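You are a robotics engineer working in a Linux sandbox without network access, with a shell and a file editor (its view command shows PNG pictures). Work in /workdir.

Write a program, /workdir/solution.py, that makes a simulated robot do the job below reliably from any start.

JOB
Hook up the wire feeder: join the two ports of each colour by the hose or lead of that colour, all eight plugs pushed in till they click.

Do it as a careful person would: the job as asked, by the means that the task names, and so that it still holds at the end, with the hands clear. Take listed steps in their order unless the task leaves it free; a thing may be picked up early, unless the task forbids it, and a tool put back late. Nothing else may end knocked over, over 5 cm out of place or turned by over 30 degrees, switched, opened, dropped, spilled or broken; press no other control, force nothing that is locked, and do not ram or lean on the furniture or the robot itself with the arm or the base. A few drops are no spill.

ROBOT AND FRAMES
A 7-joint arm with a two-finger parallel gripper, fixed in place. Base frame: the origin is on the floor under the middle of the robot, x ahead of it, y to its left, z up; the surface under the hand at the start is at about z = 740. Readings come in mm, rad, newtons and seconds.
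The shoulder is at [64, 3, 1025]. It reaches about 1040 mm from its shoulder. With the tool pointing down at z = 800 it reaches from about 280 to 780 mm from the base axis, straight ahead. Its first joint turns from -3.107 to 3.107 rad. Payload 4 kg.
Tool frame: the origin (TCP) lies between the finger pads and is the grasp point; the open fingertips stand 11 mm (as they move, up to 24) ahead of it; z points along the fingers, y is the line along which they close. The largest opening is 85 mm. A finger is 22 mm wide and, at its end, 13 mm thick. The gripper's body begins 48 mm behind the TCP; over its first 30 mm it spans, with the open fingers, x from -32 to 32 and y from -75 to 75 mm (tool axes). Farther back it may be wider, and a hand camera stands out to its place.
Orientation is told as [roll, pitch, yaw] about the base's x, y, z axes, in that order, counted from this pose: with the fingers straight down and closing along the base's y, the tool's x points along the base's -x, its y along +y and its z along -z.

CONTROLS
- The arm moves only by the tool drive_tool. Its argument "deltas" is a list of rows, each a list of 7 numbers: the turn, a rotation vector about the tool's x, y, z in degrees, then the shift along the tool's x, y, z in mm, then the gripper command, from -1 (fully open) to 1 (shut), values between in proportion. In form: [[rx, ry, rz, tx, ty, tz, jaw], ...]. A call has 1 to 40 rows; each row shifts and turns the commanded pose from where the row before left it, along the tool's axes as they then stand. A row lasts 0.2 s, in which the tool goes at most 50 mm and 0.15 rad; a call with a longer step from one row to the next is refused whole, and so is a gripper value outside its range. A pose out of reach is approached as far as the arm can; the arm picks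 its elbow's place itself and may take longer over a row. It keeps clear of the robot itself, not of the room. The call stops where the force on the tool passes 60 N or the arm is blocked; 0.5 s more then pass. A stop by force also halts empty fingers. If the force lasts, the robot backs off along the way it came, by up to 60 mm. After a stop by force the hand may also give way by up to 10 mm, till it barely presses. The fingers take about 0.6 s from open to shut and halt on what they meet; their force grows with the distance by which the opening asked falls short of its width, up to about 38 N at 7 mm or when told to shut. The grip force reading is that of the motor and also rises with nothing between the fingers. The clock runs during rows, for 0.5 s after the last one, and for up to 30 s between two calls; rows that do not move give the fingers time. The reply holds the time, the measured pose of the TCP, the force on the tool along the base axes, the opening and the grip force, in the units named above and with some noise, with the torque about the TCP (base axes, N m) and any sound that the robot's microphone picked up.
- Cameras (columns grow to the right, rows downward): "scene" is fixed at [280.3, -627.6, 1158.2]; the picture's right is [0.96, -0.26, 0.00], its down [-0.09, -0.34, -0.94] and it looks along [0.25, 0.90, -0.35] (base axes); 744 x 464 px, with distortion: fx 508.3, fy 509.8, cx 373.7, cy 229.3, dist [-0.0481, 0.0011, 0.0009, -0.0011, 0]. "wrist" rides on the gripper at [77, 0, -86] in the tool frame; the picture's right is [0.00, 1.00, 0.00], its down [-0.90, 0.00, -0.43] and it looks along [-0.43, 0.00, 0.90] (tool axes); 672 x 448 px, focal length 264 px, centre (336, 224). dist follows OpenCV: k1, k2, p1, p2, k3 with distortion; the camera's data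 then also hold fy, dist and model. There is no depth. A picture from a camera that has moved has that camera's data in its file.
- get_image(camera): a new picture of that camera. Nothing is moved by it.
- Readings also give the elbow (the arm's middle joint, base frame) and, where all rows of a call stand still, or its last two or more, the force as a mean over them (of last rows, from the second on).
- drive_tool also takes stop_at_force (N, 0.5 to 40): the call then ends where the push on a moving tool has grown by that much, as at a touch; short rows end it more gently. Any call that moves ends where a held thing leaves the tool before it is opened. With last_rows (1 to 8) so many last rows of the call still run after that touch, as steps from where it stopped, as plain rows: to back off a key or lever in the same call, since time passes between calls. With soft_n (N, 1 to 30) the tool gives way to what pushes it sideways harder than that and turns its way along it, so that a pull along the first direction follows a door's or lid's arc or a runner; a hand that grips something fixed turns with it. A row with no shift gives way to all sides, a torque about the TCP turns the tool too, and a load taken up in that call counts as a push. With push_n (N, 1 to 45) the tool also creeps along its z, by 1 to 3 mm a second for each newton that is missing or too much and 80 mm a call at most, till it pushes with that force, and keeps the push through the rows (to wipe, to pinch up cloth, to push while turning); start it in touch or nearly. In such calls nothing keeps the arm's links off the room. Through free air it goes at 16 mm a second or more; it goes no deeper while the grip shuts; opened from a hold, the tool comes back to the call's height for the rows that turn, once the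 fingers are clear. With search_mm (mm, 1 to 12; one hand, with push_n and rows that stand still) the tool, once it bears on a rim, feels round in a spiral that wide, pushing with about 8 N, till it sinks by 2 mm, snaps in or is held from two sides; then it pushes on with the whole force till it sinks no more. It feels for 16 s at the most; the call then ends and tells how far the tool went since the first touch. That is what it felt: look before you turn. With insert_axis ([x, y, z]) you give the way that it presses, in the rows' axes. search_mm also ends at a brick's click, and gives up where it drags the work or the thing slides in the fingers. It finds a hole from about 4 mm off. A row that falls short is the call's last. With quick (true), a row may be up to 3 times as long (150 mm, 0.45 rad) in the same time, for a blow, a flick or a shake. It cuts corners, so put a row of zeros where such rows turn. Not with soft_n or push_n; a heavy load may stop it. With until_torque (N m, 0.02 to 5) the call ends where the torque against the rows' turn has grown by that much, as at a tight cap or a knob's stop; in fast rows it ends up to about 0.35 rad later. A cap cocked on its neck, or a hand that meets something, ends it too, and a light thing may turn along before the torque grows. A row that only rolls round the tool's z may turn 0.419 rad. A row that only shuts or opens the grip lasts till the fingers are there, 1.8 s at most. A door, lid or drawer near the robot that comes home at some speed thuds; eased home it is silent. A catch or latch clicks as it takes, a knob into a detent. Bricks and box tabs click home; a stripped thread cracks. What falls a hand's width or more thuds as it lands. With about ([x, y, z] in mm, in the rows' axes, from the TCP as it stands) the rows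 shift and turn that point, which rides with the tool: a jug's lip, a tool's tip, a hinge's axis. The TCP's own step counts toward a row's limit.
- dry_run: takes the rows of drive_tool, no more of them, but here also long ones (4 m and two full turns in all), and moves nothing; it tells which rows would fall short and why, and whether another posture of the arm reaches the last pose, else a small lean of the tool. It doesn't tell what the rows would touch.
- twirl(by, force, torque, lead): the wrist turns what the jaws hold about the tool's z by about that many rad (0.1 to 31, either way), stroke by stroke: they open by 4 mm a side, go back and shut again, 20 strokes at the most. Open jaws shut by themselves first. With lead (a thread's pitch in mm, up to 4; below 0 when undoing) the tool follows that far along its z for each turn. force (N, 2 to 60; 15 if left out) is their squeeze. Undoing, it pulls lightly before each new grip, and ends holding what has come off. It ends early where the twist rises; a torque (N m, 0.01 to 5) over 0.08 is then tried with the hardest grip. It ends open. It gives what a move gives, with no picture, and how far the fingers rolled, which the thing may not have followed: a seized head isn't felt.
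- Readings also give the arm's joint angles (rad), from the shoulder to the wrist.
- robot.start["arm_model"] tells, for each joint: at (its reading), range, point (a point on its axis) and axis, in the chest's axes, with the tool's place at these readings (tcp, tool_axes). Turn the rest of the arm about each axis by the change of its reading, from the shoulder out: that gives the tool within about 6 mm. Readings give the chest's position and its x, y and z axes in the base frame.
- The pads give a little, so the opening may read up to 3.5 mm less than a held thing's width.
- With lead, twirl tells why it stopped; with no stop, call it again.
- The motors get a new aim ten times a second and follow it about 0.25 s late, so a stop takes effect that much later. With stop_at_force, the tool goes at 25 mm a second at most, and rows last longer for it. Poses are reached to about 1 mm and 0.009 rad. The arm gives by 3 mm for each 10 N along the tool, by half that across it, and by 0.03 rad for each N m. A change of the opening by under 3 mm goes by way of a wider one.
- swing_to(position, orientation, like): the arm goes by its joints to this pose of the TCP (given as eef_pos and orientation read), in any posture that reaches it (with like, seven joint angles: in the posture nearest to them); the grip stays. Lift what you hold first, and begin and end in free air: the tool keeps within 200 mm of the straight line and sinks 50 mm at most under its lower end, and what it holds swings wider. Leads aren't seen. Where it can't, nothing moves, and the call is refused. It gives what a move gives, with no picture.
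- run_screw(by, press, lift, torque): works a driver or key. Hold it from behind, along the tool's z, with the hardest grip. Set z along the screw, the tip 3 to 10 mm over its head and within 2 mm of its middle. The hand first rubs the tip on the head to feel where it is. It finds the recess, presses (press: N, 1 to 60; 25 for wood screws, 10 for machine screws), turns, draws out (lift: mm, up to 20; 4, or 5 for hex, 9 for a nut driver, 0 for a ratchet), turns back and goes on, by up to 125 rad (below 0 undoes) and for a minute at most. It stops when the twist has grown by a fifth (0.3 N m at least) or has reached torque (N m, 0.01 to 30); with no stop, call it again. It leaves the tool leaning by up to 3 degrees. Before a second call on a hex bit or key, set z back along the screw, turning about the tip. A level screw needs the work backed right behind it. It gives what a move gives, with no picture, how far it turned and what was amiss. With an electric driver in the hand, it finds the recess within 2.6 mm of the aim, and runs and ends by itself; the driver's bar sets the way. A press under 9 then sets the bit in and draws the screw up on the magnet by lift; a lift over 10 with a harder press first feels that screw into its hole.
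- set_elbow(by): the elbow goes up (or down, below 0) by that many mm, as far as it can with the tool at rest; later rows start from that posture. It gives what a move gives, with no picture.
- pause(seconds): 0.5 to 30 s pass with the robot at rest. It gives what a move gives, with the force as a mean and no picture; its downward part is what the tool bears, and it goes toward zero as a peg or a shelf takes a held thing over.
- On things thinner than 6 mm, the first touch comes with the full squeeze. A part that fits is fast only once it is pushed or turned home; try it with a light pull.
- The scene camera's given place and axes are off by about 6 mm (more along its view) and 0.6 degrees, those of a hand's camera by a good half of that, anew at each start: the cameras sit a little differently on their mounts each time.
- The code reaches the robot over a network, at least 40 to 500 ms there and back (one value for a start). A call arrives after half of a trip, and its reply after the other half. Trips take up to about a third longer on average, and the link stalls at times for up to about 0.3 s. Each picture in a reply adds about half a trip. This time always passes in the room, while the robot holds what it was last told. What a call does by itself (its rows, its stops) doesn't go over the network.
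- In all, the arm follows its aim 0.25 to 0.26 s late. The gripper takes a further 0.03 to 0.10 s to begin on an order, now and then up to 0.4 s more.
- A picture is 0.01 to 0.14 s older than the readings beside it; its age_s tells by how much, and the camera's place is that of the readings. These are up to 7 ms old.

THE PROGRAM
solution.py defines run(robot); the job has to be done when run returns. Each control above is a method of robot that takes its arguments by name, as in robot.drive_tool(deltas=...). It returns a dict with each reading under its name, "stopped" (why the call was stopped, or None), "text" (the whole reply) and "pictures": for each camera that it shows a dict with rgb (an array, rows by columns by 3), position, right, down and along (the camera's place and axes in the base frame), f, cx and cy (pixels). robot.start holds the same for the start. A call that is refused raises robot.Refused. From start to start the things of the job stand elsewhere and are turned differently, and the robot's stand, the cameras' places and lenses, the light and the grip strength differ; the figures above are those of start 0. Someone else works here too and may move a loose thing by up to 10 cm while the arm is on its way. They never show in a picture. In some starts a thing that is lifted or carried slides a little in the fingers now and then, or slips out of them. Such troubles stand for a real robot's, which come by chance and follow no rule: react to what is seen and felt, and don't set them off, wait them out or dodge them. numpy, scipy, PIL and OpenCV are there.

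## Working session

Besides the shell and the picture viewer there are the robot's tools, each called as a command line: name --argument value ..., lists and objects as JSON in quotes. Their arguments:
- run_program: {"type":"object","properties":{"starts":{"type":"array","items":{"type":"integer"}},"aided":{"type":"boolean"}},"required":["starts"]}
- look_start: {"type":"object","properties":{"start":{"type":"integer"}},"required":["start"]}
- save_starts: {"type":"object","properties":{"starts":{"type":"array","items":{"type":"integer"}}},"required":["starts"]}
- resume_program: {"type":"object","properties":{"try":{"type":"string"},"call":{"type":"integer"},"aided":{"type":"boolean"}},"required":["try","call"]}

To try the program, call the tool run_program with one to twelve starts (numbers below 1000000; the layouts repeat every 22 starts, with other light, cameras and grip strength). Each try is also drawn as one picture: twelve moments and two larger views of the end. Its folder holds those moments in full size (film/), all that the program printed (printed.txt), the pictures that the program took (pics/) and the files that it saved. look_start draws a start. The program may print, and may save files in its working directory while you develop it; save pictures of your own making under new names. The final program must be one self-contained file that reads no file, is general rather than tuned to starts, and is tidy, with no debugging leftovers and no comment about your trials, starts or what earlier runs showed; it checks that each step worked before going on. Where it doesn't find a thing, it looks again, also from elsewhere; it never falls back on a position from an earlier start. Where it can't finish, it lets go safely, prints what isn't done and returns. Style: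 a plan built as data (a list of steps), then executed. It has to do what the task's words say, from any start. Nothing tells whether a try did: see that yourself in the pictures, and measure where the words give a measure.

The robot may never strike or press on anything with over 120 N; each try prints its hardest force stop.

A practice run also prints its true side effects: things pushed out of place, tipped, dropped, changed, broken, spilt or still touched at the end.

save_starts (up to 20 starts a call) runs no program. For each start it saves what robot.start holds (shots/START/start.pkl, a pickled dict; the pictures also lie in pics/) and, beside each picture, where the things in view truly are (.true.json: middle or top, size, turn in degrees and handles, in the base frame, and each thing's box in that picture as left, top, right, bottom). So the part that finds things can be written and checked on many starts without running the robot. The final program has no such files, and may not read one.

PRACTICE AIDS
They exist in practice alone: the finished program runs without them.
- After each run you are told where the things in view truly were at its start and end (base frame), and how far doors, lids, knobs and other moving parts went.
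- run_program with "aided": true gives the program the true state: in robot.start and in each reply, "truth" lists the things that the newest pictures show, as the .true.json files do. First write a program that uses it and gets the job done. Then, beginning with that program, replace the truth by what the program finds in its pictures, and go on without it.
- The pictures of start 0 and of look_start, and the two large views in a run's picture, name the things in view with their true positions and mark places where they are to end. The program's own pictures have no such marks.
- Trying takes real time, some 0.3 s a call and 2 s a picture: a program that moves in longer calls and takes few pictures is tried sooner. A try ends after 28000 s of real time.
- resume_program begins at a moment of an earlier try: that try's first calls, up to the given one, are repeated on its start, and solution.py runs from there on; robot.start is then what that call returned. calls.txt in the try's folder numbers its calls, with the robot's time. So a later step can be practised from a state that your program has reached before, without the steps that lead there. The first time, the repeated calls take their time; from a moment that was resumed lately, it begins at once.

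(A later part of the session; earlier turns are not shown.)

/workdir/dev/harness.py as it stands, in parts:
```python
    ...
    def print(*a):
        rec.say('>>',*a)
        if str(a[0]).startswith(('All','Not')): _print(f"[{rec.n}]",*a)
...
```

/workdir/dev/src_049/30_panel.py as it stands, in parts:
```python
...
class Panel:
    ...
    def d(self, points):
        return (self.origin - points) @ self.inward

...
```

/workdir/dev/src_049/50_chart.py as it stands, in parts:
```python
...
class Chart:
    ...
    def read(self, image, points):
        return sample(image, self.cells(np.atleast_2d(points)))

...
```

View /workdir/v/m.png

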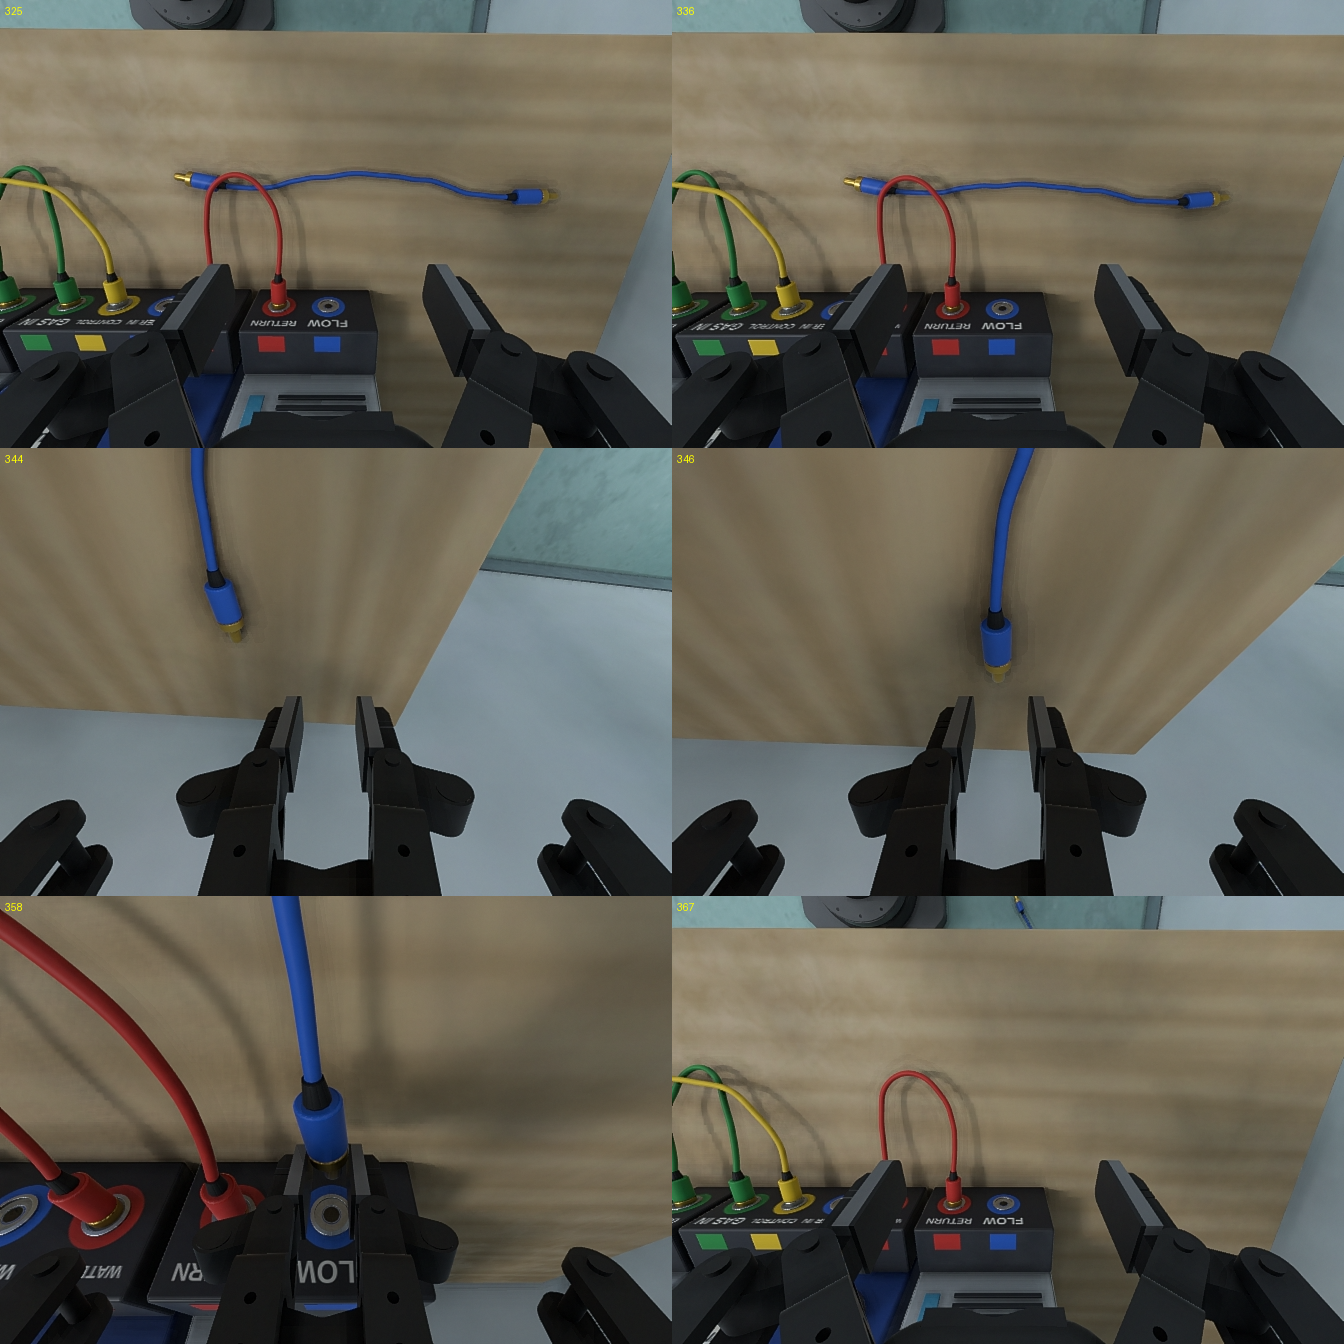

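```bash
cd /workdir && cat build.sh; ls dev; cat dev/harness.py 2>/dev/null | head -120; cat runs/*/printed.txt | grep -v "^ \|^All\|^$" | sed 's/[0-9.-]\+/N/g' | sort | uniq -c | sort -rn | head -50
```

```text
#!/bin/bash
cd /workdir
if [ "$1" = final ]; then cat src/*.py > solution.py; else cat src/*.py dev/rec.py dev/harness.py $1 > solution.py; fi
python3 -c "import ast;ast.parse(open('solution.py').read())"; date
base.py
charts.py
col.py
drops.py
e1.py
e10.py
e11.py
e12.py
e13.py
e14.py
e2.py
e3.py
e4.py
e5.py
e6.py
e7.py
e8.py
e9.py
ed.py
final_041.py
final_047.py
final_052.py
first.pkl
giveup.py
harness.py
hist
kin.py
lay.py
lib.py
mkpkl.py
mkres.py
mo.py
ov.sh
pick.py
pics.py
pics2.py
q10.py
q11.py
q12.py
q13.py
q14.py
q15.py
q16.py
q17.py
q18.py
q19.py
q20.py
q21.py
q22.py
q23.py
q24.py
q25.py
q26.py
q7.py
q8.py
q9.py
rec.py
res.py
s.sh
slid.py
src_020
src_021
src_022
src_023
src_024
src_027
src_028
src_029
src_030
src_035
src_036
src_040
src_043
src_047
src_049
surv
t1.py
t10.py
t11.py
t12.py
t13.py
t14.py
t15.py
t16.py
t17.py
t17b.py
t18.py
t19.py
t2.py
t20.py
t21.py
t22.py
t23.py
t24.py
t25.py
t26.py
t27.py
t28.py
t29.py
t3.py
t4.py
t5.py
t6.py
t7.py
t8.py
t9.py
tri.py
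x.py


# development harness
_run, _print = run, print
def _sd(job, at): 
    P=job.panel; return (round(float(P.s(at))),round(float(P.d(at))),round(float(at[2]),1))
def _truth(T):
    return [Plug(t['name'].split()[0],np.array(t['centre'],float),t['yaw']+90,t['tilt']-90).changed(np.array([-5.5,0,0,0,0])) for t in T or [] if 'plug' in t['name']]
def _err(p,T):
    T=[t for t in _truth(T) if t.colour==p.colour]
    if not T: return None
    t=min(T,key=lambda t:distance(t.at,p.at)); return np.r_[(p.at-t.at)@t.axes,wrap(p.yaw-t.yaw),p.pitch-t.pitch]
def run(robot):
    global print, fit_plug, stands_proud
    np.set_printoptions(precision=1,suppress=True,linewidth=200)
    rec=Rec(robot); jobs=[]; fits=[]
    def print(*a):
        rec.say('>>',*a)
        if str(a[0]).startswith(('All','Not')): _print(f"[{rec.n}]",*a)
    init=Job.__init__
    def __init__(s,r):
        init(s,r); jobs.append(s)
        if 'RESUME' in globals(): RESUME(s)
    Job.__init__=__init__
    def wrapm(name,before=None,after=None):
        f=getattr(Job,name)
        def g(s,*a):
            if before: rec.say(name,before(s,*a))
            r=f(s,*a)
            if after: 
                t=after(s,r,*a)
                if t: rec.say(name,'->',t)
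            return r
        g.__name__=name; setattr(Job,name,g)
    _resc=Planner.rescue
    def rescue(s,c):
        m=_resc(s,c)
        if m: rec.say('>> RESCUE',c,m.action,round(m.cost),_sd(jobs[0],s.chart.brink(c)))
        return m
    Planner.rescue=rescue
    _rank=Planner.ranking
    def ranking(s,cs):
        r=_rank(s,cs); rec.say('order',[(c[0],round(float(s.chart.inland[s.chart.layers[c]].min(initial=99))),round(s.depth_of(c)),''.join(o[0] for o in s.swept_by(c))) for c in r]); return r
    Planner.ranking=ranking
    def sv(s,r,*a):
        r=s.planner.chart
        rec.chartlog=getattr(rec,'chartlog',[])+[(len(rec.pics),[p.taken for p in s.panel.ports],len(s.views))]
        return ' '.join(c[0]+str([_sd(s,p.at)[:2]+(round(wrap(p.yaw-s.panel.yaw)),) for p in r.plugs[c]]) for c in COLOURS if r.plugs[c] or s.panel.ports_of(c,[False]))
    wrapm('chart_from',after=sv)
    wrapm('plug_in',lambda s,p,port:(p.colour,_sd(s,p.at),'->',_sd(s,port.at)))
    wrapm('measure',after=lambda s,r,p:(_sd(s,r[0].at),round(r[0].pitch),'tilt',r[1].pose.tilt,'w',r[1].width,'roll',r[1].pose.roll,'perch',s.planner.plug_grip(r[0])[1]))
    wrapm('hold',after=lambda s,r,p:(s.held.at,round(s.held.pitch,1)))
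    wrapm('check_grip',after=lambda s,r:(s.held.at,round(s.held.pitch,1)))
    wrapm('push_home',after=lambda s,r,p:(r,_sd(s,s.in_hand().at)))
    wrapm('press',after=lambda s,r:(r,round(s.short(),1)))
    wrapm('reseat',lambda s,p,x:(p.colour,round(x,1)))
    wrapm('regrip',lambda s,p:(_sd(s,p.at)))
    wrapm('come_down',after=lambda s,r,p:f'{r:.1f}')
    wrapm('shift',lambda s,c,spot,g,t:(c,_sd(s,g.pose.at),round(g.pose.yaw-s.panel.yaw),g.width,'->',_sd(s,t.at),round(t.yaw-s.panel.yaw)))
    wrapm('rake',lambda s,at,p:(_sd(s,at),_sd(s,p.pose.at)))
    _sp=stands_proud
    def stands_proud(v,P,p):
        r=_sp(v,P,p); rec.say('proud',p.colour,round(r,1)); return r
    _fit=fit_plug
    def fit_plug(views,guess,spread,start=None):
        r=_fit(views,guess,spread,start); rec.say('fit',len(views),_sd(jobs[0],r[0].at),round(r[0].pitch,1),round(r[1],2),'err',_err(r[0],rec.truth))
        fits.append((len(rec.pics),len(views),tuple(guess),spread,start)); return r
    try: _run(rec)
    except Exception as e:
        import traceback; rec.say(traceback.format_exc().replace('~','').replace('^','')); _print('EXC',repr(e))
    finally:
        j=jobs[0]; P=j.panel
        rec.save(mount=j.mount,yaw=P and P.yaw,ports=P and [(p.colour,p.at) for p in P.ports],fits=fits,charts=getattr(rec,'chartlog',[]))
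    216 [N] All eight plugs are inN
     34 [N] connect: the arm stopped on its way: it fell short
     27 [N] red lead: shift
     24 connect: there is no place to take hold of the yellow lead
     22 Traceback (most recent call last):
     19 (N, N, N) N [('g', N, N, N, N, N), ('g', N, N, N, N, N), ('y', N, N, N, N, N), ('y', N, N, N, N, N)]
     16 connect: there is no place to take hold of the blue lead
     16 [N] connect: there is no place to take hold of the yellow lead
     15 [N] blue lead: shift
     14 [N] red lead: rake
     13 grip N N N [N, N, N]
     13 connect: the hand or the lead has snagged
     12 [N] green lead: shift
     11 Refused: it found no way there; nothing moved
      9 [N] Not done: a blue port has no plug; a blue port has no plugN
      8 pause [ N  N N] [N, N, N] N [N, N, N, N, N, N, N] [N, N, N]
      8 [N] connect: there is no place to take hold of the red lead
      8 [N] connect: there is no place to take hold of the blue lead
      7 connect: the red plug does not lie as it was charted
      7 connect: something is under the fingers beside the blue plug
      6 [N] yellow lead: shift
      5 [N] Not done: a yellow port has no plug; a yellow port has no plugN
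      4 connect: the blue plug does not lie as it was charted
      4 connect: something is under the fingers beside the red plug
      4 [N] find_ports: two ports of each colour are not in sight
      4 [N] connect: the arm stopped on its way: stopped in row N: the force on the tool changed by as much as was asked; the commanded pose now lies on the row's line, as far along as the tool got
      4 [N] Not done: a yellow port has no plug; a yellow port has no plug; a blue port has no plug; a blue port has no plugN
      4 TypeError: print() got an unexpected keyword argument 'file'
      4 During handling of the above exception, another exception occurred:
      4 <run_path>NTrouble: the arm stopped on its way: it fell short
      3 y [ N  N N] [N, N, N] N [N, N, N, N, N, N, N] [N, N, N]
      3 time_s: N
      3 still [ N  N N] [N, N, N] N [N, N, N, N, N, N, N] [N, N, N]
      3 orientation: [N, N, N]
      3 go [N N N] err [ N N N] [N  N N] None F [N, N, N] t N q [N, N, N, N, N, N, N]
      3 eef_pos: [N, N, N]
      2 y [ N  N  N] [N, N, N] N [N, N, N, N, N, N, N] [N, N, N]
      2 turn [N N N] None [N, N, N] [N, N, N] [N, N, N, N, N, N, N]
      2 turn [N  N N] None [N, N, N] [N, N, N] [N, N, N, N, N, N, N]
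      2 turn [N   N  N] None [N, N, N] [N, N, N] [N, N, N, N, N, N, N]
      2 turn [ N N N] None [N, N, N] [N, N, N] [N, N, N, N, N, N, N]
      2 q [N, N, N, N, N, N, N] [N, N, N]
      2 go [N N N] err [N N N] [ N N  N] None F [N, N, N] t N q [N, N, N, N, N, N, N]
      2 go [N N N] err [N  N N] [ N N  N] None F [N, N, N] t N q [N, N, N, N, N, N, N]
      2 go [N N N] err [N  N  N] [N N N] None F [N, N, N] t N q [N, N, N, N, N, N, N]
      2 go [N N N] err [ N N  N] [N N N] None F [N, N, N] t N q [N, N, N, N, N, N, N]
      2 go [N N N] err [ N  N N] [ N N N] None F [N, N, N] t N q [N, N, N, N, N, N, N]
      2 go [ N N  N] err [N N N] [N N N] None F [N, N, N] t N q [N, N, N, N, N, N, N]
      2 go [ N N  N] err [ N N  N] [N N N] None F [N, N, N] t N q [N, N, N, N, N, N, N]
      2 go [ N  N N] err [N  N  N ] [N N N] None F [N, N, N] t N q [N, N, N, N, N, N, N]
```

```bash
cd /workdir && cat src/00_head.py src/10_arm.py src/40_plug.py
```

```text
"""Hook up the wire feeder: join the two ports of each colour by the lead of that colour.

Lengths are in mm, angles in degrees and forces in N. Places are in the robot's base frame,
or in the panel's: s along the row of ports, d out from its face, z up from the floor.
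"""
import functools
import itertools
from collections import Counter, namedtuple

import cv2
import numpy as np
from scipy import ndimage
from scipy.optimize import least_squares
from scipy.spatial import KDTree
from scipy.spatial.transform import Rotation

COLOURS = ("red", "green", "blue", "yellow")
UP = np.array([0.0, 0.0, 1.0])

# The equipment. A plug's place is the middle of its coloured barrel.
BENCH_Z = 740.0
PORT_HEIGHT = 40.0
BLOCK_HEIGHT = 86.0
RING_RADIUS = 20.0
BARREL_RADIUS = 9.0
BARREL_HALF = 13.0
BOOT_END = 24.0
NOSE_END = 34.0
HOSE_RADIUS = 3.5
SEATED_D = 21.0
LEAD_LENGTH = {"red": 320.0, "green": 320.0, "blue": 380.0, "yellow": 380.0}


class Trouble(Exception):
    """A step did not work out. It may be tried again after a new look."""


def unit(vector):
    return np.asarray(vector, float) / np.linalg.norm(vector)


def distance(a, b):
    return np.linalg.norm(a - b, axis=-1)


def wrap(angle):
    return (angle + 180.0) % 360.0 - 180.0


def heading(yaw):
    """The level unit vector of a yaw."""
    return np.array([np.cos(np.radians(yaw)), np.sin(np.radians(yaw)), 0.0])


def yaw_of(vector):
    return float(np.degrees(np.arctan2(vector[1], vector[0])))


def at_height(point, z):
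    return np.array([point[0], point[1], z])


def grid(*axes):
    """All points that have their coordinates from these lists."""
    return np.array(list(itertools.product(*axes)), float)


# ---------------------------------------------------------------------------------- the arm

TOOL_DOWN = np.diag([-1.0, 1.0, -1.0])
WIDE_OPEN = 85.0
UPPER_ARM = 421.0
FOREARM = 314.0
WRIST_LENGTH = 309.0
WRIST_REACH = 720.0
INNER_REACH = 300.0
LEAST_BEND = 7.0
WINDING = (-142.0, 195.0)


class Pose(namedtuple("Pose", "at yaw tilt roll", defaults=(0.0,))):
    """A pose of the TCP. The camera trails behind the yaw; a tilt swings the fingers forward, a roll to the left.

    The yaw is not wrapped: it also tells how far the wrist is wound.
    """

    @property
    def axes(self):
        return Rotation.from_euler("yxz", [-self.tilt, self.roll, self.yaw], degrees=True).as_matrix() @ TOOL_DOWN

    def shifted(self, by):
        return self._replace(at=self.at + by)

    def towards(self, other, share):
        return Pose(*(a + (b - a) * share for a, b in zip(self, other)))


def fingertip(width):
    """How far the fingertips stand ahead of the TCP. They swing forward as they close."""
    return float(np.sqrt(57.5 ** 2 - (width / 2 - 5.5) ** 2)) - 33.0


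def lowest_corner(axes, width):
    """How far the fingers reach below the TCP."""
    return float(np.abs(axes[2]) @ [11, width / 2 + 13, fingertip(width)])


@functools.cache
def hand_points(width):
    """Points on the outside of the hand, in the tool's axes, with the fingers that far open."""
    behind = np.arange(2.0, 175.0, 6.0)
    pad = width / 2
    depth = np.interp(behind, [0, 34, 40, 70, 72, 104, 108], [11, 11, 19, 19, 32, 32, 55])
    breadth = np.interp(behind, [0, 34, 48, 58, 92, 108], [pad + 13, pad + 19, pad + 34, pad + 34, 68, 72])
    rims = [[(min(x, 15), y, z), (0, y, z), (x, min(y, pad + 20), z), (x, 0, z)]
            for x, y, z in zip(depth, breadth, fingertip(width) - behind)]
    quarter = np.vstack(rims)
    half = np.vstack([quarter, quarter * [-1, 1, 1], grid((60, 85, 110), (0, 25), (-75, -100, -125))])
    return np.vstack([half, half * [1, -1, 1]])


class Arm:
    """Turns poses into rows for drive_tool and keeps the newest readings."""

    def __init__(self, robot):
        self.robot = robot
        self.width = WIDE_OPEN
        self.yaw = 0.0
        self.shoulder = np.add(robot.start["chest position"], robot.start["arm_model"]["point"][0]) * [1, 1, 0]
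        self.shoulder[2] = robot.start["chest position"][2]
        self.note(robot.start)

    def note(self, reply, aim=None):
        """Takes in a reply; aim is the pose that the call was to end at."""
        self.reply = reply
        self.at = np.array(reply["eef_pos"], float)
        turn = Rotation.from_euler("xyz", reply["orientation"])
        self.axes = turn.as_matrix() @ TOOL_DOWN
        pitch, self.roll, yaw = turn.as_euler("yxz", degrees=True)
        near = self.yaw if aim is None else aim.yaw
        self.yaw, self.tilt = near + wrap(yaw - near), -pitch
        self.aim_at, self.aim_axes = self.at, self.axes
        if aim is not None and not reply["stopped"] and np.linalg.norm(aim.at - self.at) < 10:
            # The commanded pose cannot be read: it lies between the one asked and the one reached.
            half = Rotation.from_matrix(aim.axes @ self.axes.T).as_rotvec() / 2
            self.aim_at = (aim.at + self.at) / 2
            self.aim_axes = Rotation.from_rotvec(half).as_matrix() @ self.axes
        return reply

    @property
    def pose(self):
        return Pose(self.at, self.yaw, self.tilt, self.roll)

    @property
    def opening(self):
        return self.reply["opening"]

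    @property
    def force(self):
        return np.array(self.reply.get("mean force", self.reply["force"]), float)

    @property
    def clicked(self):
        return any(sound in str(self.reply.get("heard")) for sound in ("snap", "click"))

    @property
    def holds(self):
        return self.width == 0.0 and self.opening > 1.5

    @property
    def jaw(self):
        return 1.0 - 2.0 * self.width / WIDE_OPEN

    def reaches(self, pose):
        """Tells whether the wrist gets there, can be wound that far, and stays bent so that it does not flip."""
        fingers = pose.axes[:, 2]
        wrist = pose.at - WRIST_LENGTH * fingers - self.shoulder
        span = np.linalg.norm(wrist)
        if span > WRIST_REACH or np.hypot(*pose.at[:2]) < INNER_REACH:
            return False
        forearm = np.arccos(np.clip((span ** 2 + FOREARM ** 2 - UPPER_ARM ** 2) / (2 * span * FOREARM), -1.0, 1.0))
        return (np.degrees(np.arccos(fingers @ wrist / span) - forearm) > LEAST_BEND
                and WINDING[0] < pose.yaw - yaw_of(pose.at - self.shoulder) < WINDING[1])

    @property
    def turned_over(self):
        return self.reply["joint angles"][5] < 0

    def wound(self, at, yaw):
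        """A yaw as the wrist has to be wound for it at a place."""
        middle = yaw_of(at - self.shoulder) + np.mean(WINDING)
        return middle + wrap(yaw - middle)

    def still(self, count=1):
        return [[0.0] * 6 + [self.jaw]] * count

    def rows(self, poses):
        at, axes, rows = self.aim_at, self.aim_axes, []
        for pose in poses:
            turn = Rotation.from_matrix(axes.T @ pose.axes).as_rotvec(degrees=True)
            rows.append([float(value) for value in (*turn, *(axes.T @ (pose.at - at)), self.jaw)])
            at, axes = pose.at, pose.axes
        return rows

    def between(self, way, step, turn):
        """The poses of a way, one for each row."""
        poses, last = [], self.pose
        for pose in way:
            turned = np.linalg.norm(np.subtract(pose[1:], last[1:]))
            count = int(max(np.linalg.norm(pose.at - last.at) / step, turned / turn)) + 1
            poses += [last.towards(pose, (index + 1) / count) for index in range(count)]
            last = pose
        return poses

    def move(self, *way, step=38.0, turn=6.5, guard=None):
        """Goes along the poses. With guard it stops at that much force. Tells whether it arrived."""
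        poses = self.between(way, step, turn)
        options = {"stop_at_force": guard} if guard else {}
        while poses:
            count = max(1, sum(abs(pose.yaw - self.yaw) < 170 for pose in poses[:39]))
            part, poses = poses[:count], poses[count:]
            self.note(self.robot.drive_tool(deltas=self.rows(part) + self.still(), **options), part[-1])
            if self.reply["stopped"] or np.linalg.norm(self.at - part[-1].at) > 15:
                return False
        return True

    def go(self, *way, **options):
        """A move that has to arrive."""
        if not self.move(*way, **options):
            raise Trouble("the arm was stopped on its way" if self.reply["stopped"] else "the arm fell short")

    def settle(self, pose):
        """Takes up what is left of the way to a pose."""
        for _ in range(3):
            if distance(self.at, pose.at) > 0.7:
                self.go(pose)

    def grip(self, width):
        self.width = width
        self.note(self.robot.drive_tool(deltas=self.still()))

    def slide(self, pose, width):
        """Opens that far, goes to a pose and shuts again, in one call: what was held has no time to drift."""
        self.width = width
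        rows = self.still() + self.rows(self.between([pose], 4.0, 5.0)) + self.still()
        self.width = 0.0
        self.note(self.robot.drive_tool(deltas=rows + self.still()), pose)

    def swing(self, pose, like):
        orientation = Rotation.from_matrix(pose.axes @ TOOL_DOWN).as_euler("xyz")
        self.yaw = pose.yaw
        self.note(self.robot.swing_to(position=pose.at.tolist(), orientation=orientation.tolist(), like=like))


# The hand camera has to trail the fingers, and there the wrist's last joint is at its stop
# unless the wrist is turned over. That is done from a pose with the wrist nearly straight.
STRAIGHT_WRIST = (Pose(np.array([560.0, 100.0, 1170.0]), 10.0, 57.0), [0.8, -0.15, 0.55, 2.0, 0.55, 0.28, 2.55])
HOME = (Pose(np.array([480.0, 200.0, 1050.0]), 10.0, 10.0), [-0.23, 0.45, -1.07, 1.53, -2.6, -1.27, -0.73])


# --------------------------------------------------------------------------------- the plugs

class Plug(namedtuple("Plug", "colour at yaw pitch")):
    """A plug. Its nose points along the yaw, and upward by the pitch."""

    @property
    def axes(self):
        return Rotation.from_euler("yz", [-self.pitch, self.yaw], degrees=True).as_matrix()

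    def changed(self, by):
        """Shifted along its own axes by the first three values; the last two add to yaw and pitch."""
        return Plug(self.colour, self.at + self.axes @ by[:3], self.yaw + by[3], self.pitch + by[4])


def plug_outline(view, plug):
    """The points of a plug, in its own axes, where a view sees its colour end; and their normals in the picture."""
    eye = (view.at - plug.at) @ plug.axes
    facing = np.degrees(np.arctan2(eye[2], eye[1]))
    grazing = np.degrees(np.arccos(min(BARREL_RADIUS / np.hypot(*eye[1:]), 1.0)))
    forward, parts = np.array([1.0, 0.0, 0.0]), []

    def spoke(turn):
        return np.roll(heading(facing + turn), 1)

    def arc(x, radius, turns, out, flare=0.0):
        parts.extend((x * forward + radius * spoke(turn), spoke(turn + 90), out * forward + flare * spoke(turn))
                     for turn in turns)

    for turn in (-grazing, grazing):
        parts.extend((x * forward + BARREL_RADIUS * spoke(turn), forward, spoke(turn)) for x in np.linspace(-10, 10, 9))
    arc(BARREL_HALF, BARREL_RADIUS, np.linspace(-50, 50, 9), 1.0)
    arc(-BOOT_END, 3.2, np.linspace(-35, 35, 4), 1.0)
    if eye[0] < -BARREL_HALF - 10:
        arc(-BARREL_HALF, 5.2, np.linspace(-50, 50, 6), -1.0)
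        arc(-BARREL_HALF + 0.7, BARREL_RADIUS - 0.3, (-130, -118, -106, 106, 118, 130), -1.0, 1.0)
    else:
        arc(-BARREL_HALF + 0.7, BARREL_RADIUS - 0.3, np.linspace(-50, 50, 9), -1.0)
    points, tangents, outs = (np.array(column) for column in zip(*parts))
    pixels, ahead, outside = (view.project(plug.at + (points + step) @ plug.axes.T) for step in (0, tangents, outs))
    normals = (ahead - pixels)[:, ::-1] * [1, -1] / np.maximum(distance(ahead, pixels), 1e-6)[:, None]
    return points, normals * np.sign(np.sum(normals * (outside - pixels), 1))[:, None]


def fit_plug(views, guess, spread, start=None):
    """Fits a plug to its outline in the views. The spread tells how far it may be off the guess.

    Gives the plug and the share of the outline that the pictures bear out.
    """
    change = np.zeros(5) if start is None else np.array(start, float)
    for reach, kind in ((7.0, View.chroma), (4.0, View.chroma), (2.5, View.contrast), (2.0, View.contrast)):
        plug, seen, count = guess.changed(change), [], 0
        for view in views:
            points, normals = plug_outline(view, plug)
            pixels = view.project(plug.at + points @ plug.axes.T)
            edges, falls = find_edges(kind(view, plug.colour), pixels, normals, reach)
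            good = falls > 6.0
            seen.append((view, points[good], normals[good], edges[good]))
            count += len(points)

        def misfit(values):
            moved = guess.changed(values)
            axes = moved.axes
            gaps = [np.sum(normals * (edges - view.project(moved.at + points @ axes.T)), 1)
                    for view, points, normals, edges in seen]
            return np.concatenate([0.7 * values / spread, *gaps])

        fit = least_squares(misfit, change, loss="soft_l1", f_scale=0.6, max_nfev=12)
        change = fit.x
    return guess.changed(change), float(np.sum(np.abs(fit.fun[5:]) < 1.2) / count)


def points_true(view, plug):
    """Tells whether the black boot of a plug is behind its barrel and the bright nose before it."""
    marks = [plug.at + grid(way * np.array([17, 19, 21]), (-1, 1), (3,)) @ plug.axes.T for way in (-1, 1)]
    boot, nose = (sample(view.value, view.project(points)).mean() for points in marks)
    return boot < 0.7 * nose


def seated_plug(panel, port, proud=0.0):
    return Plug(port.colour, port.at - (SEATED_D + proud) * panel.inward, panel.yaw, 0.0)


def has_plug(views, panel, port):
    """Tells whether a barrel of a port's colour stands out of it. What is known holds, unless all views deny it."""
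    plug = seated_plug(panel, port)
    marks = plug.at + grid((-9, -6, -3), (-4, 0, 4), (BARREL_RADIUS - 1,)) @ plug.axes.T
    sights = [sample(view.masks[port.colour], view.project(marks)).mean() > 0.25
              for view in views if view.clear(view.project(marks)).all()]
    return (any(sights) or not sights) if port.taken else (all(sights) and len(sights) > 1)


def stands_proud(views, panel, port):
    """How far the plug in a port stands out of its seat."""
    plug, spread = seated_plug(panel, port), np.array([10.0, 0.7, 0.7, 2.0, 2.0])
    view = min(views, key=lambda view: (not view.clear(view.project(plug.at)), distance(view.at, plug.at)))
    fits = [fit_plug([view], plug, spread, [x, 0, 0, 0, 0]) for x in (0, -6, -12)]
    return panel.d(max(fits, key=lambda fit: fit[1])[0].at) - SEATED_D
```

```bash
cd /workdir && cat dev/slid.py; ls runs | wc -l; grep -l "slipped" runs/*/log.txt | wc -l; grep -H "slipped\|does not sit well\|not seen between" runs/0[3-5]*/log.txt runs/0[4-5]*/printed.txt | cut -c1-160 | tail -30; grep -m12 -n "check_grip" runs/050_*/log.txt | head -8; cat dev/rec.py
```

```text
# development: grip plugs too far forward, unknown to the program
def RESUME(job):
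    import random
    rec=job.robot; rnd=random.Random(int(rec.start['pictures']['wrist']['rgb'].astype(int).sum()))
    seen=set(); measure,take=Job.measure,Job.take; state={'by':0}
    def measure2(self,plug):
        plug,grip=measure(self,plug); key=(plug.colour,len(self.panel.ports_of(plug.colour,[True]))); state['by']=0
        if key not in seen and grip.pose.tilt<13 and grip.width<=28 and not self.planner.plug_grip(plug)[1] and (key[1]==0 or rnd.random()<0.4):
            seen.add(key); state['by']=rnd.uniform(14,21); rec.say('>> SLID',key,round(state['by']))
            grip=grip._replace(pose=grip.pose.shifted(state['by']*heading(plug.yaw)))
            plug=plug._replace(at=plug.at+state['by']*heading(plug.yaw))
        return plug,grip
    Job.measure=measure2
    anew=Job.grip_anew
    def grip_anew(self,*a):
        r=anew(self,*a); rec.say('>> ANEW',r,_sd(self,self.in_hand().at)); return r
    Job.grip_anew=grip_anew
370
14
runs/036_start327/log.txt:[179 367s] >> connect: the green plug does not sit well in the fingers
runs/038_start371/log.txt:[463 960s] >> connect: the yellow plug is not seen between the fingers
runs/039_start375/log.txt:[277 592s] >> connect: the yellow plug does not sit well in the fingers
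runs/039_start386/log.txt:[533 1246s] >> connect: the yellow plug is not seen between the fingers
runs/053_start891679/printed.txt:connect: the green plug does not sit well in the fingers
runs/050_start153547/log.txt:69:[39 97s] check_grip -> (array([ 1.1,  0. , 18.2]), np.float64(-12.1))
runs/050_start153547/log.txt:129:[67 159s] check_grip -> (array([ 0.7, -0. , 17.1]), np.float64(-4.8))
runs/050_start153547/log.txt:183:[93 216s] check_grip -> (array([ 0.3, -0. , 18.1]), np.float64(-12.3))
runs/050_start153547/log.txt:228:[124 284s] check_grip -> (array([ 2.3, -0. , 17.6]), np.float64(-12.4))
runs/050_start153547/log.txt:277:[153 344s] check_grip -> (array([-0.2, -0. , 17.7]), np.float64(-12.1))
runs/050_start153547/log.txt:341:[203 453s] check_grip -> (array([ 0.9, -0. , 18. ]), np.float64(-11.5))
runs/050_start153547/log.txt:402:[232 508s] check_grip -> (array([ 0.7, -0. , 16.5]), np.float64(-12.5))
runs/050_start153547/log.txt:511:[304 670s] check_grip -> (array([ 0.7, -0. , 16.7]), np.float64(-12.0))
import pickle, builtins
class Rec:
    """Development wrapper: records pictures and calls."""
    def __init__(s, robot):
        s.r=robot; s.start=robot.start; s.Refused=robot.Refused; s.pics=[]; s.keep=[]; s.chartlog=[]; s.f=open('log.txt','w'); s.n=0; s.last=robot.start; s.truth=robot.start.get('truth')
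    def say(s,*a): builtins.print(f"[{s.n} {s.last['time_s']:.0f}s]",*a,file=s.f,flush=True)
    def __getattr__(s,name):
        def call(**k):
            s.n+=1
            r=getattr(s.r,name)(**k)
            if 'eef_pos' in r:
                s.last=r
                more0=('heard: %s | '%r['heard'] if r.get('heard') else ''); extra=' '.join(f"{a}={b}" for a,b in k.items() if a not in('deltas','insert_axis','like','position','orientation'))
                more=more0+' | '.join(l for l in r['text'].split('\n') if l.startswith(('the tool went','stopped')))
                builtins.print(f"   {s.n} {r['time_s']:.1f} {name[:5]} {len(k.get('deltas',[]))} {extra} p{r['eef_pos']} o{np.round(np.degrees(r['orientation']),1).tolist()} F{r['force']} w{r['opening']} q6={r['joint angles'][5]} q7={r['joint angles'][6]} {more[:150]}",file=s.f,flush=True)
            if name=='get_image':
                p=dict(r['pictures'][k['camera']]); p['jpg']=cv2.imencode('.png',p.pop('rgb'))[1]
                s.pics.append(dict(n=s.n,cam=k['camera'],pic=p,truth=r.get('truth'),reading={a:s.last[a] for a in('eef_pos','orientation','opening')})); s.truth=r.get('truth')
                builtins.print(f"   {s.n} picture {len(s.pics)-1} {k['camera']}",file=s.f,flush=True)
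            return r
        return call
    def save(s,**more):
        pickle.dump(dict(pics=s.pics,**more),open('log.pkl','wb'))
```

```bash
cd /workdir && cat src/50_chart.py src/30_panel.py | head -340
```

```text
# --------------------------------------------------------------------------------- the bench

CELL = 1.5
CHART_CORNER = np.array([-720.0, -130.0])
CHART_SIZE = np.array([1440.0, 530.0])
BRINK = 3.0
WOOD_TINTS = 0.16

# What a plug looks like from above: groups of points in its own axes, and what its colour and black on them count.
PLUG_PATTERN = ((grid(np.linspace(-11, 11, 7), (-6.5, -3, 0, 3, 6.5)), 1.0, 0.0),
                (grid(np.linspace(-11, 11, 7), (-12.5, 12.5)), -0.7, 0.0),
                (grid((19, 22, 25), (-6.5, 0, 6.5)), -0.5, 0.0),
                (grid((16, 18, 20), (-1.5, 1.5)), 0.0, -0.4),
                (grid((-16, -18, -20), (-1.5, 1.5)), 0.0, 0.4),
                (grid((-20, -23, -26), (-8, 8)), -0.4, 0.0),
                (grid((-29, -32, -35, -38), (-1, 1)), 0.4, 0.0))

Spot = namedtuple("Spot", "at yaw")


def bench_tint(views, panel):
    """The tint that the bench has in this light, taken from the part of it before the ports."""
    places = panel.place(*grid(np.linspace(*panel.ends, 30), np.linspace(30, 200, 12)).T, panel.bench_z)
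    return np.median(np.vstack([view.tints(places) for view in views]), 0)


class Chart:
    """What lies on the bench, as seen from straight above. Each cell is taken from its steepest view."""

    def __init__(self, panel, views):
        self.panel, self.z = panel, panel.bench_z + BARREL_RADIUS
        s, d = np.meshgrid(*(np.arange(low, low + size, CELL) for low, size in zip(CHART_CORNER, CHART_SIZE)))
        self.points = panel.place(s, d, self.z)
        layers = {name: np.zeros(s.shape, bool) for name in (*COLOURS, "wood", "black")}
        steepest = np.full(s.shape, 0.55)
        for view in views:
            pixels = view.project(self.points)
            steep = (view.at[2] - self.z) / distance(self.points, view.at)
            at_face = s + (panel.s(view.at) - s) * np.clip(-d / np.maximum(panel.d(view.at) - d, 1.0), 0, 1)
            hidden = (d < 4) & (np.maximum(s, at_face) > panel.ends[0]) & (np.minimum(s, at_face) < panel.ends[1])
            better = (steep > steepest) & view.clear(pixels) & ~hidden
            steepest[better] = steep[better]
            wood = distance(view.tint, panel.bench_tint) < WOOD_TINTS
            for name, mask in {**view.masks, "wood": wood, "black": view.black}.items():
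                layers[name][better] = sample(mask, pixels[better]) > 0.5
        self.inland, self.black = self.find_bench(layers["wood"]), layers["black"]
        # Closing fills the streaks that highlights leave in a colour.
        self.layers = {colour: self.without_specks(ndimage.binary_closing(layers[colour], np.ones((3, 3)))
                                                   & (self.inland > 0)) for colour in COLOURS}
        self.plugs = {colour: self.find_plugs(colour) for colour in COLOURS if colour != "yellow"}
        for plug in sum(self.plugs.values(), []):
            # A brass nose looks yellow.
            self.layers["yellow"] &= ~self.stroke(plug, BARREL_HALF + 6, NOSE_END - 4, BARREL_RADIUS + 3)
        self.plugs["yellow"] = self.find_plugs("yellow")
        self.loops, self.room = self.find_loops(), {}

    def cells(self, points):
        return (np.stack([self.panel.s(points), self.panel.d(points)], -1) - CHART_CORNER) / CELL

    def read(self, image, points):
        return sample(image, self.cells(np.atleast_2d(points)))

    def stroke(self, plug, start, end, radius):
        """The cells near a stretch of a plug's axis."""
        ends = self.cells(plug.at + np.outer([start, end], heading(plug.yaw))).round().astype(int).tolist()
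        return cv2.line(np.zeros(self.inland.shape, np.uint8), *map(tuple, ends), 1, int(2 * radius / CELL)) > 0

    @staticmethod
    def thickness(mask):
        """For each cell of a mask, how far it is from the nearest one outside."""
        return CELL * cv2.distanceTransform(mask.astype(np.uint8), cv2.DIST_L2, cv2.DIST_MASK_PRECISE)

    @staticmethod
    def without_specks(mask):
        labels, _ = ndimage.label(mask)
        return mask & (np.bincount(labels.ravel())[labels] * CELL ** 2 > 40)

    def find_bench(self, wood):
        """For each cell, how far it is inside the bench's edge."""
        labels, count = ndimage.label(self.without_specks(ndimage.binary_opening(wood, iterations=2)))
        bench = np.zeros(wood.shape, np.uint8)
        if count:
            joined, _ = ndimage.label(self.thickness(labels == 0) < 14)
            cells = np.argwhere((joined == np.bincount(joined[labels > 0]).argmax()) & (labels > 0))
            cv2.fillConvexPoly(bench, cv2.convexHull(cells[:, ::-1].astype(np.int32)), 1)
        return self.thickness(bench)

    def find_plugs(self, colour):
        """The loose plugs of a colour, the clearest first."""
        mask = self.layers[colour]
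        coloured, black = (cv2.GaussianBlur(layer.astype(np.float32), (0, 0), 0.8) for layer in (mask, self.black))
        labels, count = ndimage.label(self.thickness(mask) > 6.6)
        places = grid(np.arange(-6, 6.1, 1.5), (-1.5, 0, 1.5), np.radians(np.arange(0, 360, 6)))
        found = []
        for label in range(1, count + 1):
            middle = np.argwhere(labels == label).mean(0)[::-1]
            turns = np.exp(1j * places[:, 2:])
            centres = complex(*middle) + (places[:, :1] + 1j * places[:, 1:2]) * turns / CELL
            scores = np.zeros(len(places))
            for points, in_colour, in_black in PLUG_PATTERN:
                cells = centres + turns * (points @ [1, 1j]) / CELL
                image = in_colour * coloured + in_black * black
                scores += sample(image, np.stack([cells.real, cells.imag], -1)).mean(1)
            best = scores.argmax()
            s, d = CHART_CORNER + CELL * np.array([centres[best, 0].real, centres[best, 0].imag])
            plug = Plug(colour, self.panel.place(s, d, self.z), self.panel.yaw + 90 + np.degrees(places[best, 2]), 0.0)
            seated = any(abs(s - self.panel.s(port.at)) < 30 and d < 40 for port in self.panel.ports_of(colour, [True]))
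            if scores[best] > 0.85 and not seated:
                found.append((scores[best], plug))
        found.sort(key=lambda entry: -entry[0])
        return [plug for _, plug in found[:len(self.panel.ports_of(colour, [False]))]]

    def find_loops(self):
        """The cells within the loops of the leads that are in both their ports."""
        loops = np.zeros(self.inland.shape, np.uint8)
        for colour, mask in self.layers.items():
            if mask.any() and not self.panel.ports_of(colour, [False]):
                labels, _ = ndimage.label(mask)
                cells = np.argwhere(mask & (np.bincount(labels.ravel())[labels] * CELL ** 2 > 150))
                if len(cells):
                    cv2.fillConvexPoly(loops, cv2.convexHull(cells[:, ::-1].astype(np.int32)), 1)
        return loops

    def brink(self, colour):
        """The place where a lead has come to the bench's edge, or None."""
        cells = self.layers[colour] & (self.inland < BRINK)
        return self.points[cells].mean(0) if cells.any() else None

    def spots(self, colour):
        """Places along the hose of a colour, away from its plugs, with the way it runs there."""
        mask = self.layers[colour]
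        thickness = self.thickness(mask)
        hose = self.points[mask]
        spots = []
        for point in self.points[mask & (thickness == ndimage.maximum_filter(thickness, 3))]:
            if (any(distance(point, spot.at) < 10 for spot in spots)
                    or any(distance(point, plug.at) < BOOT_END + 12 for plug in self.plugs[colour])):
                continue
            near = hose[distance(hose, point) < 15]
            _, spreads, axes = np.linalg.svd(near - near.mean(0), full_matrices=False)
            if len(near) > 28 and spreads[0] > 2.2 * spreads[1]:
                spots.append(Spot(at_height(near.mean(0), self.panel.bench_z + HOSE_RADIUS), yaw_of(axes[0])))
        return spots

    def whole_lead(self, colour):
        """The cells of a lead, with its pieces joined where something hides it."""
        labels, count = ndimage.label(self.layers[colour])
        pieces = [np.argwhere(labels == label)[:, ::-1] for label in range(1, count + 1)]
        lead, joined = self.layers[colour].astype(np.uint8), pieces[:1]
        del pieces[:1]
        while pieces:
            tree = KDTree(np.vstack(joined))
            links = [tree.query(piece) for piece in pieces]
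            index = int(np.argmin([lengths.min() for lengths, _ in links]))
            (lengths, others), piece = links[index], pieces.pop(index)
            if CELL * lengths.min() < 130:
                ends = (piece[lengths.argmin()], tree.data[others[lengths.argmin()]])
                cv2.line(lead, *(tuple(map(int, end)) for end in ends), 1, int(2 * HOSE_RADIUS / CELL))
            joined.append(piece)
        return lead > 0

    def crossed(self, colour, start, end):
        """The colours of the other leads that lie on a straight way."""
        way = np.linspace(start, end, int(distance(start, end) / CELL) + 2)
        return {other for other in COLOURS if other != colour and self.read(self.whole_lead(other), way).max() > 0.5}

    def lying_on(self, colour):
        """The colours of the other leads that hide a part of a lead."""
        hidden = self.whole_lead(colour) & ~self.layers[colour]
        return {other for other in COLOURS if np.sum(hidden & self.layers[other]) > 4}

    def gaps(self, colour, points):
        """How far these points stay from the leads of the other colours, and from their plugs alone."""
        if colour not in self.room:
            others = [other for other in COLOURS if other != colour]
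            plugs = np.zeros(self.inland.shape, bool)
            for plug in (plug for other in others for plug in self.plugs[other]):
                plugs |= self.stroke(plug, -BOOT_END, NOSE_END - 3, 4.0) | self.stroke(plug, 0, BARREL_HALF, 8.5)
            leads = np.any([plugs, *(self.whole_lead(other) for other in others)], 0)
            self.room[colour] = (self.thickness(~leads), self.thickness(~plugs))
        return [float(self.read(room, points).min()) for room in self.room[colour]]
# --------------------------------------------------------------------------------- the panel

class Port:
    def __init__(self, colour, at):
        self.colour, self.at, self.taken, self.clicked = colour, at, False, False


class Panel:
    """The face that holds the ports. Its yaw is the way a plug goes in."""

    def __init__(self, yaw, ports):
        self.yaw, self.inward, self.along = yaw, heading(yaw), heading(yaw + 90)
        self.ports = sorted(ports, key=lambda port: port.at @ self.along)
        self.origin = at_height(np.mean([port.at for port in ports], 0), 0.0)
        self.bench_z, self.bench_tint = self.ports[0].at[2] - PORT_HEIGHT, None
        self.ends = (self.s(self.ports[0].at) - 40.0, self.s(self.ports[-1].at) + 40.0)

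    def place(self, s, d, z):
        s, d, z = (np.asarray(value, float)[..., None] for value in (s, d, z))
        return self.origin + s * self.along - d * self.inward + z * UP

    def s(self, points):
        return (points - self.origin) @ self.along

    def d(self, points):
        return (self.origin - points) @ self.inward

    def clearance(self, pose, width):
        """How far the hand stays from the port blocks, the machines behind them and the seated plugs."""
        points = pose.at + hand_points(width) @ pose.axes.T
        s, d, height = self.s(points), self.d(points), points[:, 2] - self.bench_z
        beside = np.maximum(self.ends[0] - s, s - self.ends[1])
        gaps = [np.max([beside, d, height - BLOCK_HEIGHT], 0), np.max([beside, d + 20, height - 270], 0)]
        for port in self.ports:
            radius, length = (10.0, SEATED_D + BOOT_END) if port.taken else (13.0, 3.0)
            gaps.append(np.maximum(np.hypot(s - self.s(port.at), height - PORT_HEIGHT) - radius, d - length))
        return float(np.min(gaps))

    def hose_gap(self, at):
        """How far a place is, seen from above, from where the hoses of the seated plugs run clear of the bench."""
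        return min((np.hypot(self.s(at) - self.s(port.at), max(0.0, self.d(at) - 140))
                    for port in self.ports if port.taken), default=np.inf)

    def ports_of(self, colour, taken=(False, True)):
        return [port for port in self.ports if port.colour == colour and port.taken in taken]

    def ports_within(self, colour):
        """The ports between the two of a colour."""
        first, last = (self.ports.index(port) for port in self.ports_of(colour))
        return self.ports[first + 1:last]


def find_rings(view):
    """The ports that a view shows: coloured rings of the right size on a dark ground."""
    rings = []
    for colour, mask in view.masks.items():
        for outline in cv2.findContours(mask.astype(np.uint8), cv2.RETR_EXTERNAL, cv2.CHAIN_APPROX_NONE)[0]:
            hull = cv2.convexHull(outline)
            if len(hull) < 7:
                continue
            centre, sizes, angle = cv2.fitEllipse(hull)
            if not 0 < min(sizes) <= max(sizes) < 300:
                continue
            at = view.cast(centre, (BENCH_Z + PORT_HEIGHT) * UP, UP)
            depth = (at - view.at) @ view.axes[:, 2]
            if not 0.8 < max(sizes) * depth / view.focal / (2 * RING_RADIUS) < 1.35:
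                continue
            turns = np.linspace(0, 2 * np.pi, 32, endpoint=False)
            spokes = np.column_stack([np.cos(turns), np.sin(turns)]) * sizes / 2
            spokes = spokes @ np.array([heading(angle)[:2], heading(angle + 90)[:2]])
            inside, rim = (sample(mask, centre + spokes * share) for share in (0.45, 0.85))
            ground = np.percentile(sample(view.value, centre + spokes * 1.25), 70)
            if (inside.mean() < 0.25 and rim.mean() > 0.55
                    and ground < 0.7 * np.median(sample(view.value, centre + spokes * 0.85))):
                rings.append(Port(colour, at))
    return rings


def row_of(views):
    """The panel that most of the rings in these views line up on, or None."""
    groups = []
    for ring in (ring for view in views for ring in find_rings(view)):
        for group in groups:
            if group[0].colour == ring.colour and np.linalg.norm(group[0].at - ring.at) < 25:
                group.append(ring)
                break
        else:
            groups.append([ring])
    ports = [Port(group[0].colour, np.median([ring.at for ring in group], 0)) for group in groups]
    lines = [[port for port in ports if abs((port.at - a.at) @ np.cross(unit(b.at - a.at), UP)) < 12]
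             for a, b in itertools.combinations(ports, 2) if np.linalg.norm(b.at - a.at) > 100]
    ports = max(lines, key=len, default=[])
    if len(ports) < 4:
        return None
    points = np.array([port.at for port in ports])
    inward = np.cross(np.linalg.svd(points - points.mean(0))[2][0], UP)
    return Panel(yaw_of(inward * np.sign(inward @ points.mean(0))), ports)


def ring_edges(view, panel, port, reach):
    """Pixels on the outer edge of a port's ring; none unless nearly all of it is in view."""
    turns = np.linspace(0, 2 * np.pi, 40, endpoint=False)
    spokes = np.outer(np.cos(turns), panel.along) + np.outer(np.sin(turns), UP)
    pixels = view.project(port.at + RING_RADIUS * spokes)
    tangents = np.roll(pixels, -1, 0) - np.roll(pixels, 1, 0)
    outward = tangents[:, ::-1] * [1, -1] / np.linalg.norm(tangents, axis=1)[:, None]
    outward *= np.sign(np.sum(outward * (pixels - pixels.mean(0))))
    edges, falls = find_edges(view.contrast(port.colour), pixels, outward, reach)
    good = (falls > max(8.0, 0.4 * np.median(falls))) & view.clear(edges)
    return edges[good] if good.mean() > 0.8 else edges[:0]


def calibrate(views, panel, mount, reaches):
    """Fits the ports and the camera's mount together to the rings in all views.

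    Gives the panel, the mount and the remaining misfit in pixels.
    """
    for reach in reaches:
        edges = [[(view, ring_edges(view, panel, port, reach)) for view in views] for port in panel.ports]
        edges = [[(view, pixels) for view, pixels in sightings if len(pixels)] for sightings in edges]
        ports = [port for port, sightings in zip(panel.ports, edges) if sightings]
        if len(ports) < 4:
            raise Trouble("too few ports are in sight")
        panel = Panel(panel.yaw, ports)
        seen = [(view, index, pixels) for index, sightings in enumerate(filter(None, edges))
                for view, pixels in sightings]

        def unpack(values):
            yaw, origin = panel.yaw + values[7], panel.origin + values[8] * panel.inward
            return Panel(yaw, [Port(port.colour, origin + s * heading(yaw + 90) + values[9] * UP)
                               for port, s in zip(panel.ports, values[12:])])

        def misfit(values):
            fitted = unpack(values)
            for view in views:
                view.remount(values[:7])
            parts = [values[:7] / [4, 4, 4, 0.4, 0.4, 0.4, 1.0], values[11:12]]
            for view, index, pixels in seen:
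                centre = fitted.ports[index].at
                spokes = view.cast(pixels, centre, fitted.inward) - centre
                lengths = np.linalg.norm(spokes, axis=1)
                gaps = np.linalg.norm(pixels - view.project(centre + spokes * (values[10] / lengths)[:, None]), axis=1)
                parts.append(gaps * np.sign(lengths - values[10]) - values[11])
            return np.concatenate(parts)

        start = [*mount, 0, 0, panel.ports[0].at[2], RING_RADIUS, 0, *(panel.s(port.at) for port in panel.ports)]
        fit = least_squares(misfit, start, loss="soft_l1", f_scale=0.4, x_scale="jac", max_nfev=30)
        misfit(fit.x)
        panel, mount = unpack(fit.x), fit.x[:7]
    return panel, mount, float(np.median(np.abs(fit.fun)))
```

```bash
cd /workdir && python3 - <<'E'
import glob,re
tot=0;big=[];runs=0
for f in sorted(glob.glob('runs/0[2-5]*/log.txt')):
    L=open(f).read().split('\n'); seen={}; cur=None; runs+=1
    sl='SLID' in ' '.join(L)
    end=[l for l in L if 'All eight' in l or 'Not done' in l]
    for i,l in enumerate(L):
        m=re.search(r"plug_in \('(\w+)', (\([^)]*\)), '->', (\([^)]*\))",l)
        if m: cur=m.groups()
        if 'push_home -> (True' in l: seen[cur[0]]=seen.get(cur[0],0)+1
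        m=re.search(r"check_grip -> \(array\(\[\s*([-\d.]+)\s*,\s*[-\d.]+\s*,\s*([-\d.]+)\s*\]\), (?:np.float64\()?([-\d.]+)",l)
        if m:
            tot+=1
            if float(m.group(1))>6 and not sl: print(f[5:-8],cur[0],'first' if not seen.get(cur[0]) else 'second',m.groups(),'OK' if end and 'All' in end[-1] else 'FAIL')
        if 'slipped' in l: print('   SLIP',f[5:-8],cur and cur[0],seen,'OK' if end and 'All' in end[-1] else 'FAIL')
print(tot,runs)
E
```

```text
021_start10 green second ('10.2', '17.3', '-12.3') OK
021_start9 red second ('9.9', '16.5', '-12.0') OK
022_start11 green first ('13.1', '15.9', '-34.0') OK
022_start12 red second ('8.7', '22.5', '-11.4') OK
022_start12 yellow second ('6.8', '20.4', '-11.0') OK
022_start18 red first ('15.7', '10.6', '-30.9') OK
022_start18 red first ('15.9', '10.6', '-30.8') OK
022_start5 green second ('8.4', '17.', '-11.2') OK
   SLIP 024_start67 green {} OK
   SLIP 024_start67 yellow {'green': 2, 'red': 2, 'yellow': 1} OK
   SLIP 024_start68 red {'green': 2} OK
   SLIP 024_start71 red {'green': 2} FAIL
   SLIP 024_start71 red {'green': 2, 'red': 1} FAIL
   SLIP 024_start72 green {} OK
   SLIP 024_start72 green {'green': 1} OK
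   SLIP 024_start72 green {'green': 1} OK
024_start72 red second ('7.', '17.4', '-11.7') OK
   SLIP 024_start73 red {'red': 1} OK
   SLIP 024_start73 green {'red': 2} OK
   SLIP 024_start73 green {'red': 2} OK
   SLIP 024_start74 yellow {'red': 2, 'green': 2} FAIL
   SLIP 024_start77 red {'red': 1} FAIL
   SLIP 024_start77 yellow {'red': 2, 'green': 2, 'yellow': 1} FAIL
   SLIP 024_start81 green {'red': 2} OK
   SLIP 024_start81 green {'red': 2} OK
   SLIP 024_start81 green {'red': 2} OK
   SLIP 024_start82 red {'green': 2} OK
   SLIP 024_start82 red {'green': 2, 'red': 1} OK
   SLIP 024_start82 blue {'green': 2, 'red': 1} OK
   SLIP 024_start83 red {'red': 1} OK
   SLIP 024_start83 red {'red': 1} OK
   SLIP 024_start83 yellow {'red': 2, 'green': 2} OK
   SLIP 024_start85 red {} OK
   SLIP 024_start85 red {} OK
   SLIP 024_start85 red {} OK
   SLIP 024_start86 red {'green': 2} OK
025_start95 green second ('8.5', '18.6', '-11.5') OK
025_start97 red second ('9.8', '15.5', '-11.8') OK
   SLIP 026_start107 green {'red': 2, 'blue': 1, 'green': 1} FAIL
026_start115 green second ('6.5', '18.2', '-8.5') OK
   SLIP 026_start121 yellow {'red': 2, 'green': 2, 'yellow': 1} OK
026_start94 red second ('7.6', '16.7', '-11.8') OK
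027_start106 red first ('6.6', '18.1', '-12.1') OK
027_start106 green second ('8.3', '16.3', '-11.6') OK
027_start92 red second ('8.5', '17.1', '-12.4') OK
028_start166 red first ('6.3', '19.2', '-9.5') OK
028_start169 red first ('10.2', '17.', '-28.7') OK
029_start172 red first ('6.9', '17.6', '-12.1') OK
030_start205 green second ('6.9', '17.1', '-9.0') OK
030_start207 red second ('8.2', '16.5', '-21.2') OK
035_start253 yellow second ('10.8', '15.9', '-11.8') OK
035_start260 red first ('7.4', '17.2', '-11.9') OK
036_start276 red first ('8.7', '16.1', '-11.8') OK
040_start398 red first ('15.2', '12.2', '-45.2') OK
046_start31055 red first ('16.', '11.5', '-46.9') OK
046_start31055 red second ('23.5', '14.1', '-11.2') OK
046_start531864 red second ('9.2', '16.9', '-11.8') OK
049_start266020 red first ('8.4', '16.4', '-12.3') OK
049_start500384 red second ('7.7', '16.3', '-11.5') OK
050_start294555 green first ('24.4', '14.1', '-11.2') OK
050_start294555 green first ('25.3', '13.', '-14.7') OK
050_start294555 green first ('24.3', '14.3', '-14.1') OK
050_start294555 green first ('9.1', '16.4', '-12.7') OK
050_start525946 red second ('11.4', '17.7', '-11.9') OK
2094 263
```

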